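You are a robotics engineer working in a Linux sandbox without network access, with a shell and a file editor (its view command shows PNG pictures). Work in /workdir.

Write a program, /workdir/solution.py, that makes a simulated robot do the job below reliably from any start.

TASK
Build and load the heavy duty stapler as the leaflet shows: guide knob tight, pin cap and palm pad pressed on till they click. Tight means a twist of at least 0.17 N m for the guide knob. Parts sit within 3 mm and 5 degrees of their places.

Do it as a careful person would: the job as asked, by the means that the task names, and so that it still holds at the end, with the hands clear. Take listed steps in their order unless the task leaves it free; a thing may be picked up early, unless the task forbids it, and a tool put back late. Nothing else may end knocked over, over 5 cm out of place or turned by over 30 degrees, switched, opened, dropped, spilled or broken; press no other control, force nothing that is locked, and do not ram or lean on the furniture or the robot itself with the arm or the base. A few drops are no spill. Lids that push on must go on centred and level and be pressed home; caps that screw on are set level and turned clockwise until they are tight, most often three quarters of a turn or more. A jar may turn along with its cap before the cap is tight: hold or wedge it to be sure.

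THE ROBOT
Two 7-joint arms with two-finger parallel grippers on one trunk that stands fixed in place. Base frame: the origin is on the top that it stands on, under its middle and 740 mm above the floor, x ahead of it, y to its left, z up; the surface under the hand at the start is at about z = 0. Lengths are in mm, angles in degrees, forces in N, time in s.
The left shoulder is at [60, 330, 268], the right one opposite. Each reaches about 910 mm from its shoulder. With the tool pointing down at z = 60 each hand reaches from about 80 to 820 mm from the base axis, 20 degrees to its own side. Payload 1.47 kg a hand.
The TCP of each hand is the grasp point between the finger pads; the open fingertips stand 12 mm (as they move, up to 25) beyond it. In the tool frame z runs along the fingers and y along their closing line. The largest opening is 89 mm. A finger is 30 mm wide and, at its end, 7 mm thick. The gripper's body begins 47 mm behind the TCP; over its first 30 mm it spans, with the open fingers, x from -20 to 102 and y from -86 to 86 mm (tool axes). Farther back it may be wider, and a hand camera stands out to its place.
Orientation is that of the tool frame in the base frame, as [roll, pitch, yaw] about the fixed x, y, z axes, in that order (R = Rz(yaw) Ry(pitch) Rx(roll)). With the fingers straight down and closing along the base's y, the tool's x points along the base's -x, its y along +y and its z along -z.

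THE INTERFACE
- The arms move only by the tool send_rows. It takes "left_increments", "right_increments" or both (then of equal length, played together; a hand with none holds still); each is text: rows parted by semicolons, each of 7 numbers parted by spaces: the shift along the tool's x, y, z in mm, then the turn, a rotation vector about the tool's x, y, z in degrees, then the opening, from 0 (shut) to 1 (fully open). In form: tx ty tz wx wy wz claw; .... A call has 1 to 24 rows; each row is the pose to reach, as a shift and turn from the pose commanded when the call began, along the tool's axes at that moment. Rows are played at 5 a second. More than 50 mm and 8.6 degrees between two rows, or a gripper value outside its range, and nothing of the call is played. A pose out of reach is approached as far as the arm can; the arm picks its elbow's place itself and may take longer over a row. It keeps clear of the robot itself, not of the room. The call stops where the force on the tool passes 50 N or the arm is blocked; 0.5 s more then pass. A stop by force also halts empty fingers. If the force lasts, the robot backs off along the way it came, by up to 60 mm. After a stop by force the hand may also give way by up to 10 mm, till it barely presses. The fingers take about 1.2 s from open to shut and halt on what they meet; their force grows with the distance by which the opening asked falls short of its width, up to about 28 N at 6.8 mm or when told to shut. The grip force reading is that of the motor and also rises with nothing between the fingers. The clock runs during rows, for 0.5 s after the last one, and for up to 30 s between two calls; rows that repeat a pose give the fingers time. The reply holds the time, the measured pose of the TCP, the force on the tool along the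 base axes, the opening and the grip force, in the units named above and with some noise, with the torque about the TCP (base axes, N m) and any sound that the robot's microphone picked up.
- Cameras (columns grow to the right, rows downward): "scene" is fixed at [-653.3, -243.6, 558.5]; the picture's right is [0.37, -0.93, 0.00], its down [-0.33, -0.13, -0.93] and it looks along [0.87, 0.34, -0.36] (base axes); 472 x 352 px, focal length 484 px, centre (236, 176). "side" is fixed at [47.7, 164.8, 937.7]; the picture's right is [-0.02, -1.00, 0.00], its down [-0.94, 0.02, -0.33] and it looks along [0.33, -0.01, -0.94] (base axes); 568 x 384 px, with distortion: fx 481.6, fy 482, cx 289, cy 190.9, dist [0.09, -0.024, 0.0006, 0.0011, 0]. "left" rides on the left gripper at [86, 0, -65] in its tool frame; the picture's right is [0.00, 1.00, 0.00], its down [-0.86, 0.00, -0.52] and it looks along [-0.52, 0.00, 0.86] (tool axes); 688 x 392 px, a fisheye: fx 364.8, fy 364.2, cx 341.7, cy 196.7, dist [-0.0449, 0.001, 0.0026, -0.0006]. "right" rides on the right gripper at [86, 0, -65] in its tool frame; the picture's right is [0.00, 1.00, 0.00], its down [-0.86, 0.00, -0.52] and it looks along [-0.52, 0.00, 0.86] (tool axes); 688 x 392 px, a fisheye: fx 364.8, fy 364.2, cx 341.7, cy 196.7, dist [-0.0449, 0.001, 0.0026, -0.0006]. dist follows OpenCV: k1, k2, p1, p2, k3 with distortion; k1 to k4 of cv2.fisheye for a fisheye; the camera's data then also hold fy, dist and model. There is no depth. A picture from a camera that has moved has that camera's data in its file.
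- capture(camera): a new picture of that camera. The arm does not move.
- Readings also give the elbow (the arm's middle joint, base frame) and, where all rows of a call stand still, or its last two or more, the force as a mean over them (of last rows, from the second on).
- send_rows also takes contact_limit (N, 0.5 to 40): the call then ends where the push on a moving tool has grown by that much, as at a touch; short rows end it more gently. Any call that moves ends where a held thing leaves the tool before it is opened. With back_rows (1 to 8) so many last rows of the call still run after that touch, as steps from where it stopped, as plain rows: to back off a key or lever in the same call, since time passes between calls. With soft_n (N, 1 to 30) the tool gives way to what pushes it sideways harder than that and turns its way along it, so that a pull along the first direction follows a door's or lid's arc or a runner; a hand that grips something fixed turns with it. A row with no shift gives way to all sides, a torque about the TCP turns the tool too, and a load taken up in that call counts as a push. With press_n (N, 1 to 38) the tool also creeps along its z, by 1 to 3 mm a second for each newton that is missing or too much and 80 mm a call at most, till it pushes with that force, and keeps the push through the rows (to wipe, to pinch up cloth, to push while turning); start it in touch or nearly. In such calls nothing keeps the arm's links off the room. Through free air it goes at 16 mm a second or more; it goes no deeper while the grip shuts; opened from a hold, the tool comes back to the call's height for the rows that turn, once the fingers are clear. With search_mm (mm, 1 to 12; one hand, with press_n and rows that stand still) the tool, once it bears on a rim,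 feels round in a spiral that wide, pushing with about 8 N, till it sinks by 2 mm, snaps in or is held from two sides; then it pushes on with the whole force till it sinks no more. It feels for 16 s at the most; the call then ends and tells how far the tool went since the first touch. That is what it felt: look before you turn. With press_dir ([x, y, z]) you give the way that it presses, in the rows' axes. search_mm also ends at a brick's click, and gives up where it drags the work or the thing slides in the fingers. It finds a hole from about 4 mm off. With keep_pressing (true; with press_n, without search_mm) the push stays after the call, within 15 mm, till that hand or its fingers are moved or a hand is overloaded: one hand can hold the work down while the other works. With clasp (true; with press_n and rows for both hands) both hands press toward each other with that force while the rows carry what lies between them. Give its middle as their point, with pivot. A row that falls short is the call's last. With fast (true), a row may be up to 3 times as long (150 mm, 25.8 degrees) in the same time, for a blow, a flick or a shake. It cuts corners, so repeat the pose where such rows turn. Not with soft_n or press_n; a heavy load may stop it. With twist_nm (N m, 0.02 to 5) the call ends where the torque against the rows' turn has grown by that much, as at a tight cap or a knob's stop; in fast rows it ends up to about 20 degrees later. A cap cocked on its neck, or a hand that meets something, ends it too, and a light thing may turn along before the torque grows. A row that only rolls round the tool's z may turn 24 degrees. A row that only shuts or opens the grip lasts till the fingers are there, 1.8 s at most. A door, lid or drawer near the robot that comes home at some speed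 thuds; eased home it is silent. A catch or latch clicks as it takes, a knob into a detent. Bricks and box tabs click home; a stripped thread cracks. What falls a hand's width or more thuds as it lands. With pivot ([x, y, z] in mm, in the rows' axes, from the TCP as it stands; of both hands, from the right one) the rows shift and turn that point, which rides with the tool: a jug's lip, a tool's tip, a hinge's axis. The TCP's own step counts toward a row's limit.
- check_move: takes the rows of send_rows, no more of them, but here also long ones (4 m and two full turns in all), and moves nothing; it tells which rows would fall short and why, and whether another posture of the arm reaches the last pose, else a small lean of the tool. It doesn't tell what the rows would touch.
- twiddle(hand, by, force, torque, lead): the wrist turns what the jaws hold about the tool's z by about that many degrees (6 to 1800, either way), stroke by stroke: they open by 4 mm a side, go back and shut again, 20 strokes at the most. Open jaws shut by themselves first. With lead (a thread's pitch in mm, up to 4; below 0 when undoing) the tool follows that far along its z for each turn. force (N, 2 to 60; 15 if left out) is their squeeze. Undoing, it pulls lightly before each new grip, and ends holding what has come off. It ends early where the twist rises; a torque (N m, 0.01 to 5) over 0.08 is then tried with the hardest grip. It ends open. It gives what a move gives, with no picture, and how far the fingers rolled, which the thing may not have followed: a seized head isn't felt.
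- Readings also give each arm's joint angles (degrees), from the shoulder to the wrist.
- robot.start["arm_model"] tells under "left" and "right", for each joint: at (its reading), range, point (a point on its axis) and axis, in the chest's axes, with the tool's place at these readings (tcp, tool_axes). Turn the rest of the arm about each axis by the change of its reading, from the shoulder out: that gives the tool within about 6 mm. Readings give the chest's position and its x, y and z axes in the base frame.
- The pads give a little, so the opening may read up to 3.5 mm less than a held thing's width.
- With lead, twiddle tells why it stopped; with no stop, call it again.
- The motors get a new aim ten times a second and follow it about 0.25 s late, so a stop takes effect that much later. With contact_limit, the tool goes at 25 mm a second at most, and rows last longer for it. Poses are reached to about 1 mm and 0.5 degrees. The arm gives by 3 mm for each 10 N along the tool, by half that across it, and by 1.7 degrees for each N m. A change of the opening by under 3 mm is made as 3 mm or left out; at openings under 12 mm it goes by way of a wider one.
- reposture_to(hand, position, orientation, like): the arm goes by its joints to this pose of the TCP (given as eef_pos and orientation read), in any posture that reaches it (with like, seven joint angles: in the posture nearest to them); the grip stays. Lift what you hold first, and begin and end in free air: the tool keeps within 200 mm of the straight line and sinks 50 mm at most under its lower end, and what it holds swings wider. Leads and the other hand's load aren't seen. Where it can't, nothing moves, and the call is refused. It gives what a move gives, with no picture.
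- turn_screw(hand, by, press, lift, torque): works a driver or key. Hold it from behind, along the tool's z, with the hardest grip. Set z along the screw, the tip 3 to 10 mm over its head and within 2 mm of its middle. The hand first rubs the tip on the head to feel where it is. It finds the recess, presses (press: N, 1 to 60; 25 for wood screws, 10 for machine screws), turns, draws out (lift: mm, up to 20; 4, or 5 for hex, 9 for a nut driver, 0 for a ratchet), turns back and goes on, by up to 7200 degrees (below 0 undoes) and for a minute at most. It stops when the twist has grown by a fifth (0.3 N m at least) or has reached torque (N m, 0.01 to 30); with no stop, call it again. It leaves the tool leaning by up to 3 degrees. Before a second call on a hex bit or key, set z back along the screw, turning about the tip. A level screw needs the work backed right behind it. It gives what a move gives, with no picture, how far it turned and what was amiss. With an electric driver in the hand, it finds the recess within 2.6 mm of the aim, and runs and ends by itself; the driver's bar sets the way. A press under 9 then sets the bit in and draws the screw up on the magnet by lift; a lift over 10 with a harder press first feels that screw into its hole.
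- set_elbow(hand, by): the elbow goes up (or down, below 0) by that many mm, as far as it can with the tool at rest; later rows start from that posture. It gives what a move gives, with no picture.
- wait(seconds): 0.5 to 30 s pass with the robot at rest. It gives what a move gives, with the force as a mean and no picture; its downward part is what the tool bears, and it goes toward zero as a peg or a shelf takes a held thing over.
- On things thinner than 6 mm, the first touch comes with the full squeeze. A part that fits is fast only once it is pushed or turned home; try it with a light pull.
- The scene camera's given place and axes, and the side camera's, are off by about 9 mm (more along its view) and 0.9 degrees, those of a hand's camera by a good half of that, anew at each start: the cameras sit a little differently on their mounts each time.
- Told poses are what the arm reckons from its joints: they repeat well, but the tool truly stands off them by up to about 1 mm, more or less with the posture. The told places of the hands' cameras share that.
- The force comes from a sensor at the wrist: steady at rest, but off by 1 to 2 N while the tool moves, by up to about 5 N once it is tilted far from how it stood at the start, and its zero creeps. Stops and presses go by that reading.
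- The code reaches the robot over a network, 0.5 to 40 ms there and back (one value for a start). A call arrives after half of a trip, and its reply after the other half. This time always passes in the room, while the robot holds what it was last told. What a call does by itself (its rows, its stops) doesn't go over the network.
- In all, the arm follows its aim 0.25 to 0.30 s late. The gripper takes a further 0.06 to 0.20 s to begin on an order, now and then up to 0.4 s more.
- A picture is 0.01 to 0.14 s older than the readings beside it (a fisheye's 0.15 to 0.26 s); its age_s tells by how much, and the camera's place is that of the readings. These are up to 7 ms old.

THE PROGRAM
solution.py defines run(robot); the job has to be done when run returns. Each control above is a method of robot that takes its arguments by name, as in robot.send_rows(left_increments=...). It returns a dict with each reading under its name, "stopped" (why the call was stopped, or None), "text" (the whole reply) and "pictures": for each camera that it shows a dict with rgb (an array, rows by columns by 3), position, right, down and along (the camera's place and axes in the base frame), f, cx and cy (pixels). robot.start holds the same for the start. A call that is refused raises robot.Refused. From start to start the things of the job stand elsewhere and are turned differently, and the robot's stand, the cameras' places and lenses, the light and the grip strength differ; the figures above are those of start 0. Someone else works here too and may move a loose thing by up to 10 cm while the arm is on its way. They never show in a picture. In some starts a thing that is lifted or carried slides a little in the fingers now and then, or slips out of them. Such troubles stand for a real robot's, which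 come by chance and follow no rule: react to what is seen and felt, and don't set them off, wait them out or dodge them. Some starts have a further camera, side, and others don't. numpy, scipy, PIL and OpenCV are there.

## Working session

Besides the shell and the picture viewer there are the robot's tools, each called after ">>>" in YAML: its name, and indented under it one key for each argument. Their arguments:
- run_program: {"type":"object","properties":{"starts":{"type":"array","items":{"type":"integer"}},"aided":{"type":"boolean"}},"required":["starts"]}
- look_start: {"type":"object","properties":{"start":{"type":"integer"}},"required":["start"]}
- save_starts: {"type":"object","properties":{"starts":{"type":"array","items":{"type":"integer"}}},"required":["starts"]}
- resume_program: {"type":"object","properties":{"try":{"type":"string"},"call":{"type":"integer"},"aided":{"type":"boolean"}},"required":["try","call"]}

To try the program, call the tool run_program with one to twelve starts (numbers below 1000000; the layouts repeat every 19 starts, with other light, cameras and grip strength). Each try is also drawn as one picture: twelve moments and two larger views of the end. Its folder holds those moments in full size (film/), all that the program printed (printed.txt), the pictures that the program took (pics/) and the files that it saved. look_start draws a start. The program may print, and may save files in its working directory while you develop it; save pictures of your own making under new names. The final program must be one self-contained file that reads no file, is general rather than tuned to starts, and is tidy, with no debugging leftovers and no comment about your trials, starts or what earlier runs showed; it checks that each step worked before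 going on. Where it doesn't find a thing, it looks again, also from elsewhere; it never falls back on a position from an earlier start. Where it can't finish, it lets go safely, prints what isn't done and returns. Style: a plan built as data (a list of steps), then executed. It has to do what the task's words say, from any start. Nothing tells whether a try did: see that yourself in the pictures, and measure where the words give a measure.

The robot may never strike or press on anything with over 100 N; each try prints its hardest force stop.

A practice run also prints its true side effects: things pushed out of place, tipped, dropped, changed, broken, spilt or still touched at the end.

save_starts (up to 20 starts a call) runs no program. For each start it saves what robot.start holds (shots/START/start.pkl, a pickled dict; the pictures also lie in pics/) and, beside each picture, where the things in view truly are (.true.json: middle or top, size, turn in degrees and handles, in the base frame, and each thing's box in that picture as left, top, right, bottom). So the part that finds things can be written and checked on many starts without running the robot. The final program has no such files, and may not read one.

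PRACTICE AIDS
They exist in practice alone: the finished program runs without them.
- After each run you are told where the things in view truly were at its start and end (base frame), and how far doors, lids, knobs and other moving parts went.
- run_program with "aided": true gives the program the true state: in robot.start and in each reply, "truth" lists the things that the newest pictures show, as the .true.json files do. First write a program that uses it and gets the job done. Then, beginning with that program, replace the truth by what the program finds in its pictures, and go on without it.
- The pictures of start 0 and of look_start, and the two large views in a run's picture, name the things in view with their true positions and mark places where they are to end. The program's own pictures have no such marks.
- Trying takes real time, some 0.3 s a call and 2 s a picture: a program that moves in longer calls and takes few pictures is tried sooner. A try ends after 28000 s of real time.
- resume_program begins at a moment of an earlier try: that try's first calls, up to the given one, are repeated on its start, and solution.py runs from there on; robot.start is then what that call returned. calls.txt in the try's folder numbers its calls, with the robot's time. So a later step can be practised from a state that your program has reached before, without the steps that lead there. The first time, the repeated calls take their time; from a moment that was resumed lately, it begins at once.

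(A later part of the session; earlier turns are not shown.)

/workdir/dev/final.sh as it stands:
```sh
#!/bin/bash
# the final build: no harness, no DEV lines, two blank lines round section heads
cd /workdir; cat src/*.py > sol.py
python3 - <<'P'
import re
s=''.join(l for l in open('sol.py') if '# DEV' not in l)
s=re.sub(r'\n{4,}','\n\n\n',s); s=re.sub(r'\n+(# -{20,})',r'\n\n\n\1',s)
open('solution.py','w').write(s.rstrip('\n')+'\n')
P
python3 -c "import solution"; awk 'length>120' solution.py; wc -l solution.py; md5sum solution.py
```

```bash
cd /workdir; ls runs | tail -40
```

```text
045_start524268
045_start607179
045_start611859
045_start94254
046_start4467
046_start4500
046_start4564
046_start4707
046_start4853
046_start4931
046_start5650
046_start6408
046_start7287
046_start8059
046_start9202
046_start9418
047_start4500
048_start4500
049_start149004
049_start414207
049_start440158
049_start525963
049_start648049
049_start67192
049_start701683
049_start73245
049_start857947
049_start927782
050_start117472
050_start290813
050_start313336
050_start342821
050_start406598
050_start422383
050_start464764
050_start600582
050_start630915
050_start681925
050_start805093
050_start873743
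```

```bash
cd /workdir && bash dev/final.sh && sed -n 1,520p solution.py
```

```text
1963 solution.py
f978e1520d3c2c738dffdc9a348390e2  solution.py
"""Build and load the heavy duty stapler as its leaflet shows.

The left hand does the work; the right hand backs the hinge pin while its cap is pressed on.
Things are found by fitting simple solid models to pictures of the left hand's camera.
PLAN, at the end of this file, lists the steps.  Units: mm, degrees, N, N m.
"""
import copy
import itertools
from collections import defaultdict
from dataclasses import dataclass
from functools import cached_property, lru_cache

import cv2
import numpy as np
from scipy import ndimage
from scipy.spatial import ConvexHull
from scipy.spatial.transform import Rotation

inv, norm = np.linalg.inv, np.linalg.norm
X, Y, Z = np.eye(3)


# ---------------------------------------------------------------- poses (4 x 4 matrices)

def unit(v):
    v = np.asarray(v, float)
    return v / (norm(v, axis=-1, keepdims=True) + 1e-12)


def dot(a, b):
    return np.einsum("...i,...i->...", a, b)


def pose(place=(0, 0, 0), axes=np.eye(3)):
    m = np.eye(4)
    m[:3, :3], m[:3, 3] = axes, place
    return m


def shift(x=0.0, y=0.0, z=0.0):
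    return pose((x, y, z))


def turn(rotation_vector):
    return pose(axes=Rotation.from_rotvec(rotation_vector, degrees=True).as_matrix())


def turn_of(m):
    return Rotation.from_matrix(m[:3, :3]).as_rotvec(degrees=True)


def apply(m, points):
    return np.asarray(points, float) @ m[:3, :3].T + m[:3, 3]


def angle(a, b):
    return np.degrees(np.arccos(np.clip(dot(unit(a), unit(b)), -1, 1)))


def swing(a, b):
    """The shortest turn that takes direction a to direction b."""
    axis = np.cross(unit(a), unit(b))
    if norm(axis) < 1e-6:
        axis = np.cross(a, np.eye(3)[np.argmin(np.abs(a))])
    return turn(unit(axis) * angle(a, b))


def nudged(m, step):
    """m shifted by step[:3] and turned about its own origin by step[3:], along the outer axes."""
    return pose(m[:3, 3] + step[:3], turn(step[3:])[:3, :3] @ m[:3, :3])


def step_between(a, b):
    """The step that nudges a to b."""
    return np.r_[b[:3, 3] - a[:3, 3], turn_of(b @ inv(a))]


def apart(a, b):
    step = step_between(a, b)
    return norm(step[:3]), norm(step[3:])


def heading(v):
    return np.degrees(np.arctan2(v[1], v[0]))


def on_table(m):
    return pose(m[:3, 3] * (1, 1, 0)) @ turn(heading(m[:, 0]) * Z)


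def swept(points, way):
    """Points of the room that these pass through when they are shifted."""
    return np.vstack([points + share * way for share in np.linspace(0, 1, int(norm(way) / 5) + 2)])


def grid(*axes):
    return np.stack(np.meshgrid(*axes, indexing="ij"), -1).reshape(-1, len(axes)).astype(float)


# All poses are kept in the bench's axes: x along the leaflet to its right, y toward it, z up.
BENCH = turn(-135 * Z)
TO_BENCH = inv(BENCH)


# ---------------------------------------------------------------- solid models

class Solid:
    """The convex hull of some points.  Without a paint it only takes up room and hides things."""

    def __init__(self, points, paint=None, fillet=0.0, edged=True):
        self.hull = ConvexHull(points)
        self.corners = self.hull.points[self.hull.vertices]
        self.planes = np.unique(self.hull.equations.round(5), axis=0)
        self.low, self.high = self.corners.min(0), self.corners.max(0)
        self.paint, self.fillet, self.edged = paint, fillet, edged and paint is not None
        self.frame = np.vstack([self.corners] + [row[:3] for row in self.edge_samples(25.0)])

    def distance(self, points):
        return (self.planes[:, :3] @ points.T + self.planes[:, 3:]).max(0)

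    def hides(self, points, eye, skin):
        start, end = (self.planes[:, :3] @ p + self.planes[:, 3:] - skin for p in (points.T, eye[:, None]))
        cut = start / (start - end + 1e-12)
        enter = np.where(start > 0, np.where(end > 0, 2, cut), 0).max(0)
        return enter < np.where((end > 0) & (start <= 0), cut, 1).min(0)

    def depths(self, eye, rays):
        """How far each ray from the eye goes till it meets the solid."""
        slope = np.tensordot(np.float32(self.planes[:, :3]), rays, (1, 2))
        cut = np.float32(self.planes[:, :3] @ eye + self.planes[:, 3])[:, None, None] / (-1e-9 - slope)
        enter, leave = np.where(slope < 0, cut, 0).max(0), np.where(slope < 0, np.inf, cut).min(0)
        return np.where(enter < leave, enter, np.inf)

    def edge_samples(self, spacing):
        """Rows of: point, tangent, the two faces' normals, length (long edges count less), fillet."""
        points, normals = self.hull.points, self.hull.equations[:, :3]
        for i, (triangle, neighbours) in enumerate(zip(self.hull.simplices, self.hull.neighbors)):
            for k, j in enumerate(neighbours):
                if j > i and normals[i] @ normals[j] < 0.9999:
                    a, b = points[np.delete(triangle, k)]
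                    count = max(1, round(norm(b - a) / spacing))
                    for share in (np.arange(count) + 0.5) / count:
                        yield np.r_[a + share * (b - a), unit(b - a), normals[i], normals[j],
                                    min(norm(b - a), np.sqrt(30 * norm(b - a))) / count, self.fillet]

    def face_samples(self, spacing):
        """Rows of: point, normal; one for each square of the spacing."""
        a, b, c = self.hull.points[self.hull.simplices].transpose(1, 0, 2)
        area = np.cumsum(norm(np.cross(b - a, c - a), axis=1) / 2)
        k = np.arange(max(1, round(area[-1] / spacing ** 2))) + 0.5
        face = np.searchsorted(area, k / len(k) * area[-1])
        uv = np.outer(k, (0.7548777, 0.5698403)) % 1
        uv = np.where(uv.sum(1, keepdims=True) > 1, 1 - uv, uv)
        points = a[face] + uv[:, :1] * (b - a)[face] + uv[:, 1:] * (c - a)[face]
        return np.c_[points, self.hull.equations[face, :3]]


def box(x, y, z, *look, **more):
    """Each side is a (from, to) pair or a half width."""
    return Solid(grid(*[s if np.ndim(s) else (-s, s) for s in (x, y, z)]), *look, **more)


def lathe(profile, *look, at=(0, 0), sides=24, **more):
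    """A body of revolution about z, from (radius, z) pairs."""
    turns = np.arange(sides) * 2 * np.pi / sides
    return Solid([(at[0] + r * np.cos(t), at[1] + r * np.sin(t), z)
                  for r, z in profile for t in turns], *look, **more)


def prism(x, outline, *look, **more):
    """An outline of (y, z) pairs drawn out along x."""
    return Solid([(side, y, z) for side in x for y, z in outline], *look, **more)


def bore(centre, normal, radius):
    """Edge samples round the mouth of a hole."""
    turns = np.arange(12) * np.pi / 6
    spokes = apply(swing(Z, normal), np.c_[np.cos(turns), np.sin(turns), 0 * turns])
    return [np.r_[np.add(centre, radius * s), np.cross(normal, s), normal, normal, radius * np.pi / 6, 0]
            for s in spokes]


def mouth(z, radius):
    """The stripes that a hole in a part's underside shows."""
    return [np.r_[z * Z, -Z, radius / 3 * turn(a * Z)[:3, 0]] for a in range(0, 180, 30)]


def line(xs, y, z):
    """Edge samples, 2 mm long, of a line along x that shows from above."""
    return [np.r_[x, y, z, X, Z, Z, 2, 0] for x in xs]


class Shape:
    """A thing made of solids, with sample points on its edges and faces.

    ups: its directions that can point up when it is at rest.  twins: the turns that leave it the same.
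    stripes: where it shows grooves, a hole or a coil's turns, as rows of: point, normal, direction across them.
    """

    def __init__(self, solids, bores=(), spacing=2.0, ups=(Z,), twins=(np.eye(4),), stripes=()):
        self.solids, self.spacing, self.stripes = solids, spacing, np.reshape(stripes, (-1, 9))
        self.ups, self.twins = unit(ups), np.array(twins)
        self.corners = np.vstack([s.corners for s in solids])
        self.low, self.high = self.corners.min(0), self.corners.max(0)
        self.radius = norm(self.corners, axis=1).max()
        self.long, self.squat = self.radius > 100, np.ptp(self.high - self.low) < 5
        self.spots = [75 * Y, -75 * Y] if self.long else [0 * Y]
        edges, faces, paints = [np.reshape(bores, (-1, 14))], [], []
        for solid in solids:
            others = [s for s in solids if s is not solid]
            if solid.edged:
                rows = np.array(list(solid.edge_samples(spacing)))
                aside = 0.3 * unit(rows[:, 6:9] - rows[:, 9:12]) - 0.02 * (rows[:, 6:9] + rows[:, 9:12])
                edges.append(rows[(self.distance(rows[:, :3] + aside, others) > 0)
                                  & (self.distance(rows[:, :3] - aside, others) > 0)])
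            rows = solid.face_samples(spacing * 1.25)
            faces.append(rows[self.distance(rows[:, :3] + 0.1 * rows[:, 3:], others) > 0])
            paints += [solid.paint or ""] * len(faces[-1])
        self.edges, self.faces, self.paints = np.vstack(edges), np.vstack(faces), np.array(paints)
        self.skin = np.vstack([self.corners, self.faces[:, :3]])
        painted = np.flatnonzero(self.paints != "")
        self.probes = painted[::len(painted) // 300 + 1]

    def distance(self, points, solids=None, far=40.0):
        """Signed distance of each point from the shape, never too large, and `far` at the most."""
        result = np.full(len(points), far, float)
        for solid in self.solids if solids is None else solids:
            near = np.all((points > solid.low - far) & (points < solid.high + far), axis=1)
            if near.any():
                result[near] = np.minimum(result[near], solid.distance(points[near]))
        return result

    def hides(self, points, eye, skin=-0.08):
        return np.any([s.hides(points, eye, skin) for s in self.solids], axis=0)

    def apart(self, a, b):
        """Distance and angle between two poses, of which a twin's counts as the same."""
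        trace = np.einsum("ij,kij->k", (inv(a) @ b)[:3, :3], self.twins[:, :3, :3]).max()
        return norm(a[:3, 3] - b[:3, 3]), np.degrees(np.arccos(np.clip((trace - 1) / 2, -1, 1)))

    def outline(self, eye):
        """The edge samples seen from the eye: points, tangents, lengths, and which lie on a contour."""
        point, one, two = self.edges[:, :3], self.edges[:, 6:9], self.edges[:, 9:12]
        sight = unit(eye - point)
        a, b, bend = dot(sight, one), dot(sight, two), dot(one, two)
        contour = (a > 0) != (b > 0)
        seen = np.flatnonzero(contour | ((np.minimum(a, b) > 0.04) & ((bend < 0.75) | (bend > 0.99995))))
        seen = seen[~self.hides(point[seen], eye)]
        rows, contour = self.edges[seen], contour[seen]
        middle = one[seen] + two[seen]
        across = unit(np.cross(sight[seen], rows[:, 3:6]))
        bulge = np.where(contour[:, None], across * np.sign(dot(across, middle))[:, None], unit(middle))
        points = rows[:, :3] + rows[:, 13:] * (bulge - middle / (1 + bend[seen, None]))
        return points, rows[:, 3:6], rows[:, 12], contour


SIDES = (-1, 1)
HALF_TURNS = [turn(a * Z) for a in (0, 180)]
ALL_TURNS = [turn(a * Z) for a in range(0, 360, 2)]
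HINGE = np.array([0.0, 118.0, 68.0])

BASE = Shape(
    [Solid([(x * (26 + 10 * np.cos(t)), y * (130 + 10 * np.sin(t)), z) for x in SIDES for y in SIDES
            for t in np.linspace(0, np.pi / 2, 6) for z in (1.5, 18)], "grey", 1.5),
     box(17.7, (96, 140), (18, 54), "grey", edged=False), box(17.7, (135.6, 140), (54, 66), "grey", edged=False),
     box(28, 130, (0, 1.5), "grey", edged=False),
     box(22, (-10, 14), (17, 18.1)), box((19, 32), (-121, -49), (17, 18.1)),
     lathe([(2.7, 18), (2.7, 32), (1.9, 33)], "grey", at=(0, -78), sides=12),
     lathe([(5.4, 18), (5.4, 32.5), (4.3, 34)], "grey", at=(0, -51), sides=16)]
    + [solid for s in SIDES for solid in (
        lathe([(2.5, 18), (2.5, 24), (1.3, 25.5)], "grey", at=(11 * s, -124), sides=12),
        box((17.7 * s, 23.2 * s), (96, 140), (18, 78), "grey"),
        Solid([(x * s, y, z) for x, z in ((17.7, 78), (23.2, 78), (20.3, 84), (23.2, 84))
               for y in (96, 140)], "grey"),
        prism((17.7 * s, 23.2 * s), [(50.5, 18), (96, 18), (96, 56)], "grey"))],
    [bore(HINGE + 23.2 * s * X, s * X, 4.3) for s in SIDES], spacing=3.0)

ANVIL = Shape([box(18, 13, 5, "steel", 0.5)], [bore((11 * x, 0, 5 * z), z * Z, 3.3) for x in SIDES for z in SIDES],
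              ups=(Z, Y, X, -Z), twins=HALF_TURNS,
              stripes=[np.r_[s * x, 0, 5, Z, Y] for s in SIDES for x in (2, 3, 4, 5)])

GUIDE = Shape([box(40, 14, (-5, 0), "yellow", 0.4), box(40, (-14, -10.5), (0, 12), "yellow", 0.4)]
              + [box((36.8 * s, 40 * s), 14, (-12, -5), "yellow", 0.4) for s in SIDES],
              [bore((0, 0, 0), Z, 3.6), bore((0, 0, -5), -Z, 3.6)], ups=(Z, Y, (0, -0.44, -0.9)))

KNOB = Shape([lathe([(12.7, 2), (12.7, 10), (10.8, 12)], "black"), lathe([(7.2, -12), (7.2, 2)], "black")],
             ups=(Z, (0, 0.93, 0.36), -Z), twins=ALL_TURNS)

SPRING = Shape([lathe([(9, -18), (9, 18)], "grey", 1.0)], ups=(Z, Y),
               twins=ALL_TURNS + [m @ turn(180 * X) for m in ALL_TURNS],
               stripes=[np.r_[9 * m[:3, 0] + z * Z, m[:3, 0], Z] for m in ALL_TURNS[::12] for z in range(-14, 15, 4)])

MAGAZINE = Shape(
    [box(11, (-135, -121.5), (-12, 16), "steel", 0.5), box(11, (-121.5, 135), (-10, -7), "steel"),
     box(7.8, (44, 48), (-7, 3), "steel"), lathe([(3, -16), (5, -10)], at=(0, -51), sides=8)]
    + [solid for s in SIDES for solid in (box((7.8 * s, 11 * s), (-121.5, 100), (-7, 3), "steel"),
                                          box((7.8 * s, 11 * s), (100, 135), (-7, 14), "steel"))],
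    [bore((11 * s, 118, 4), s * X, 4.3) for s in SIDES], spacing=2.5, ups=(Z, X, -X, -Z))

STRIP = Shape([box(6.5, 22.5, (9, 10), "copper")] + [box((5.5 * s, 6.5 * s), 22.5, (-10, 9), "copper") for s in SIDES],
              ups=(Z, X, -Z), twins=HALF_TURNS)

PUSHER = Shape([box(6.5, (-36, -12), 10.5, "orange", 0.7), box(6.5, (32, 36), (-10.5, 1.5), "steel", 0.5),
                Solid([(4.5 * np.cos(t), y, 4.5 * np.sin(t) - 4) for y in (-12, 32)
                       for t in np.arange(8) * np.pi / 4], "steel", edged=False)], ups=(Z, X, -X, -Z))

LEVER = Shape(
    [prism((-16.5, 16.5), outline, "blue", 1.3) for outline in (
        [(-137.7, 11.3), (-137.7, 24.7), (-99, 24.7), (-99, 10)],
        [(-99, 10), (-99, 24.7), (-18, 16.7), (-18, 1.5)],
        [(-18, 1.5), (-18, 16.7), (137.7, -1), (137.7, -7.8), (102.5, -7.8)])]
    + [lathe([(4, 24.7), (4, 30), (2.3, 32)], "grey", at=(0, -117), sides=12), box(6, (-124, -118), (-4, 12))]
    + [solid for s in SIDES for solid in (box((8 * s, 16.3 * s), (-33, -21), (-22, 4), "blue", 0.5),
                                          box((12.5 * s, 16.5 * s), (102.5, 137.7), (-31.3, -7.8), "blue", 0.5))],
    [bore((16.5 * s, 120.5, -21), s * X, 4.3) for s in SIDES], spacing=3.0,
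    ups=(Z, X, -X, (0, -0.11, -1)))

PIN = Shape([lathe([(9.3, 21.6), (9.3, 34.5), (8.3, 35.5)], "steel"),
             lathe([(1.9, -35.5), (3.8, -32.2), (3.8, 21.6)], "steel", sides=16)],
            ups=(Y, (0, 1, 0.11)), twins=ALL_TURNS)

CAP = Shape([lathe([(10, -8), (10, 8)], "black", 0.5)], [bore((0, 0, -8), -Z, 4)], ups=(Z, Y, -Z), twins=ALL_TURNS,
            stripes=mouth(-8, 4))

PAD = Shape([lathe([(19, -8), (19, 2.5), (13, 6.6), (4, 8)], "red", sides=32)], [bore((0, 0, -8), -Z, 4.5)],
            ups=(Z, Y, -Z), twins=ALL_TURNS, stripes=mouth(-8, 4.5))

LEAFLET = Shape([box(210, (-96, -90), (0, 5), "grey", edged=False),
                 prism((-232, 232), [(-95, 0), (-95, 5), (90, 267), (96, 267), (96, 0)])],
                line(range(-204, 205, 4), -96, 3), spacing=5.0)

WALLS = Shape([box((-400, 0), (-900, 400), (0, 900)), box((0, 1600), (0, 400), (0, 900))], spacing=200.0)

SMALL_BOARD = Shape(
    [box(105, 115, (0, 8), "board"), lathe([(4.5, 8), (4.5, 16)], at=(25, 88), sides=8)]
    + [box((x - 4, x + 4), (70, 106), (8, 17)) for x in (-72, -28)]
    + [box((x - 3, x + 3), y, (8, z)) for x in (11, 46)
       for y, z in (((-95, -65), 20), ((-89, -84), 25), ((-76, -71), 25))], spacing=6.0)

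LONG_BOARD = Shape(
    [box(65, 140, (0, 8), "board")] + [box((-46, -8), (y - 5, y + 5), (8, 18)) for y in (-96, 99)]
    + [box((13, 57), (-38, -22), (8, 26)), box((13, 57), (108, 128), (8, 17))], spacing=6.0)

ROOM = Shape([lathe([(72, 0), (95, 380)], at=(60, 330 * s), sides=12) for s in SIDES]
             + [lathe([(60, 0), (60, 600)], sides=8)], spacing=100.0)


def clearance(points, bodies, far=20.0):
    """Each point's distance from the table and from these (shape, pose) pairs, `far` at the most."""
    result = np.minimum(points[:, 2], far)
    for shape, place in bodies:
        local = apply(inv(place), points)
        near = np.all((local > shape.low - far) & (local < shape.high + far), axis=1)
        if near.any():
            result[near] = np.minimum(result[near], shape.distance(local[near], far=far))
    return result


def reach_of(opening):
    """How far the fingertips stand beyond the TCP: the fingers swing on 55 mm links."""
    return np.sqrt(55.0 ** 2 - (opening / 2 - 9.0) ** 2) - 30.0


@lru_cache(maxsize=None)
def fingers(opening):
    tip, half = reach_of(opening), opening / 2
    plate = [(x * a, tip - back) for x in SIDES for a, back in ((15.8, 38), (15.8, 4.2), (14.9, 2.1), (12.8, 1.2))]
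    return Shape([solid for s in SIDES for solid in (
        Solid([(x, s * (half + y), z) for x, z in plate for y in (0, 7)], "black"),
        box(8, (s * (half + 7), s * (half + 15)), (tip - 40, tip - 9)),
        box(16, (s * (half + 2), s * (half + 18)), (tip - 58, tip - 38)))], spacing=2.4)


@lru_cache(maxsize=None)
def hand_skin(narrowest, widest):
    """Points round the room that the hand needs while its fingers move between two openings."""
    tips = reach_of(np.linspace(narrowest, widest, 5))
    tip, root, inner, outer = tips.max(), tips.min() - 38, narrowest / 2 + 1.5, widest / 2 + 2
    fine = [Solid([(x * a, s * y, z) for x in SIDES for a, y, z in corners]) for s in SIDES for corners in (
        [(a, y, z) for a, z in ((14.5, tip), (17.5, tip - 3), (17.5, root)) for y in (inner, outer + 7)],
        [(10, outer, tip - 7), (10, outer + 12, tip - 7), (10, outer + 15, tip - 14), (10, outer + 15, root)])]
    coarse = [prism((-20, 20), [(s * (inner + 2), tip - 36), (s * (outer + 19), tip - 36), (s * (outer + 55), -35),
                                (s * (outer + 55), -80), (s * inner, -80)]) for s in SIDES]
    coarse += [box((-28, 40), 56, (-80, -45)), box(45, 58, (-250, -80)), box((-66, 0), 26, (-130, -82)),
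               Solid([(x, 22 * s, z) for s in SIDES
                      for x, z in ((68, -70), (102, -54), (121, -88), (115, -106), (35, -138))])]
    return np.vstack([solid.face_samples(spacing)[:, :3] for solids, spacing in ((fine, 4), (coarse, 14))
                      for solid in solids] + [solid.frame for solid in fine + coarse])


# ---------------------------------------------------------------- arms and hands

OPEN = 89.0


class Trouble(Exception):
    """Something went otherwise than planned."""


class NoWay(Trouble):
    """A hand has no way to where it should go."""


def downward(facing, lean=0.0):
    """The tool pointing down with its camera on the side of that heading, then leaning so that the camera rises."""
    return turn((facing - 180) * Z) @ turn((180 + lean) * Y)


def raised(place, height):
    return shift(z=max(0.0, height - place[2, 3])) @ place


class Arm:
    """The kinematics of one arm."""

    def __init__(self, start, name):
        model = start["arm_model"][name]
        chest = TO_BENCH @ pose(start["chest position"])
        self.zero, self.limits = np.array(model["at"]), np.transpose(model["range"])
        self.points, self.axes = apply(chest, model["point"]), unit(model["axis"]) @ chest[:3, :3].T
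        self.tool = chest @ pose(model["tcp"], Rotation.from_matrix(np.transpose(model["tool_axes"])).as_matrix())

    def chain(self, joints):
        """The tool's pose at these joint angles, and a point and the axis of each joint."""
        turns = Rotation.from_rotvec(self.axes * (joints - self.zero)[:, None], degrees=True).as_matrix()
        hinges = [pose(p - r @ p, r) for p, r in zip(self.points, turns)]
        links = np.array(list(itertools.accumulate(hinges, np.matmul)))
        return (links[-1] @ self.tool, dot(links[:, :3, :3], self.points[:, None]) + links[:, :3, 3],
                dot(links[:, :3, :3], self.axes[:, None]))

    def solve(self, goal, joints, upright=0.0):
        """Joint angles for a pose, from these on; `upright` draws the elbow up.  None if it is out of reach."""
        for k in range(60):
            tool, points, axes = self.chain(joints)
            error = step_between(tool, goal) * np.repeat([0.2, 1], 3)
            pull = (np.clip(joints, self.limits[0] + 4, self.limits[1] - 4) - joints
                    - upright * joints[2] * np.eye(7)[2]) * (k < 45)
            jacobian = np.c_[0.2 * np.radians(np.cross(axes, tool[:3, 3] - points)), axes]
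            step = pull + jacobian @ np.linalg.solve(jacobian.T @ jacobian + 1e-4 * np.eye(6), error - pull @ jacobian)
            if norm(error) < 0.02 and norm(step) < 0.2:
                return joints
            joints = np.clip(joints + step / max(1, np.abs(step).max() / 25), self.limits[0] + 2, self.limits[1] - 2)
        return None

    def posture(self, goal):
        """Joint angles for a pose with the elbow up and the wrist well within its range, or None."""
        swivel = heading(apply(BENCH, apply(goal, -250 * Z) - self.points[0])) * self.axes[0, 2]
        seed = np.array([swivel, 0, 0, 110, 0, 70, 0.0])
        tool, _, axes = self.chain(seed)
        roll = ((heading(goal[:3, 1]) - heading(tool[:3, 1])) * axes[6, 2] + 180) % 360 - 180
        for seed[6] in (roll, -roll)[:1 + (abs(roll) > 120)]:
            joints = self.solve(goal, seed.copy(), upright=0.3)
            if joints is not None and abs(joints[6]) < 155 and abs(joints[2]) < 45 and joints[5] > 5:
                return joints
        return None

    def is_clear(self, joints, bodies):
        """Whether there is such a posture, with forearm and wrist off these bodies; the robot keeps clear of itself."""
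        if joints is None:
            return False
        points, bodies = self.chain(joints)[1], [body for body in bodies if body[0] is not ROOM]
        gaps = clearance(np.vstack([np.linspace(points[3], points[5], 6), points[6]]), bodies, 85)
        return gaps[:-1].min() >= 85 and gaps[-1] >= 65

    def reaches(self, goal, bodies):
        return self.is_clear(self.posture(goal), bodies)


class Hand:
    """One hand.  Both hands share the robot's latest readings."""

    def __init__(self, robot, name, readings):
        self.robot, self.name, self.readings = robot, name, readings
        self.arm = Arm(readings, name)
        self.opening, self.tare = OPEN, np.zeros(6)
        self.held_width = None

    @property
    def pose(self):
        axes = Rotation.from_euler("xyz", self.readings[self.name + "_orientation"], degrees=True).as_matrix()
        return TO_BENCH @ pose(self.readings[self.name + "_eef_pos"], axes)

    @property
    def joints(self):
        return np.array(self.readings[self.name + "_joint angles"], float)

    @property
    def width(self):
        return self.readings[self.name + "_gripper_width"]

    @property
    def wrench(self):
        """Force and torque on the tool since it was last weighed."""
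        force = self.readings.get(self.name + "_mean force", self.readings[self.name + "_ft_force"])
        return apply(TO_BENCH, [force, self.readings[self.name + "_torque"]]).ravel() - self.tare

    @property
    def heard_click(self):
        return any(word in str(self.readings.get("heard")) for word in ("snap", "click"))

    def call(self, control, **arguments):
        try:
            reply = getattr(self.robot, control)(**arguments)
        except self.robot.Refused as refusal:
            raise NoWay(f"{control} was refused: {refusal}") from None
        self.readings.update(reply)
        if self.held_width and self.width < self.held_width - 4:
            self.held_width = None
            raise Trouble("it slipped out of the fingers")
        if reply["stopped"] and not {"contact_limit", "twist_nm"} & set(arguments):
            raise Trouble(reply["stopped"])

    def rows(self, steps, origin):
        """The argument of send_rows for these steps, which are along the bench's axes."""
        rows = (np.r_[step[:3] @ origin[:3, :3], step[3:] @ origin[:3, :3], self.opening / OPEN] for step in steps)
        return {self.name + "_increments": ";".join(" ".join(f"{v:.3f}" for v in row) for row in rows)}

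    def send(self, **arguments):
        """Play rows; tells whether they ran to their end rather than to a touch or twist that was asked for."""
```

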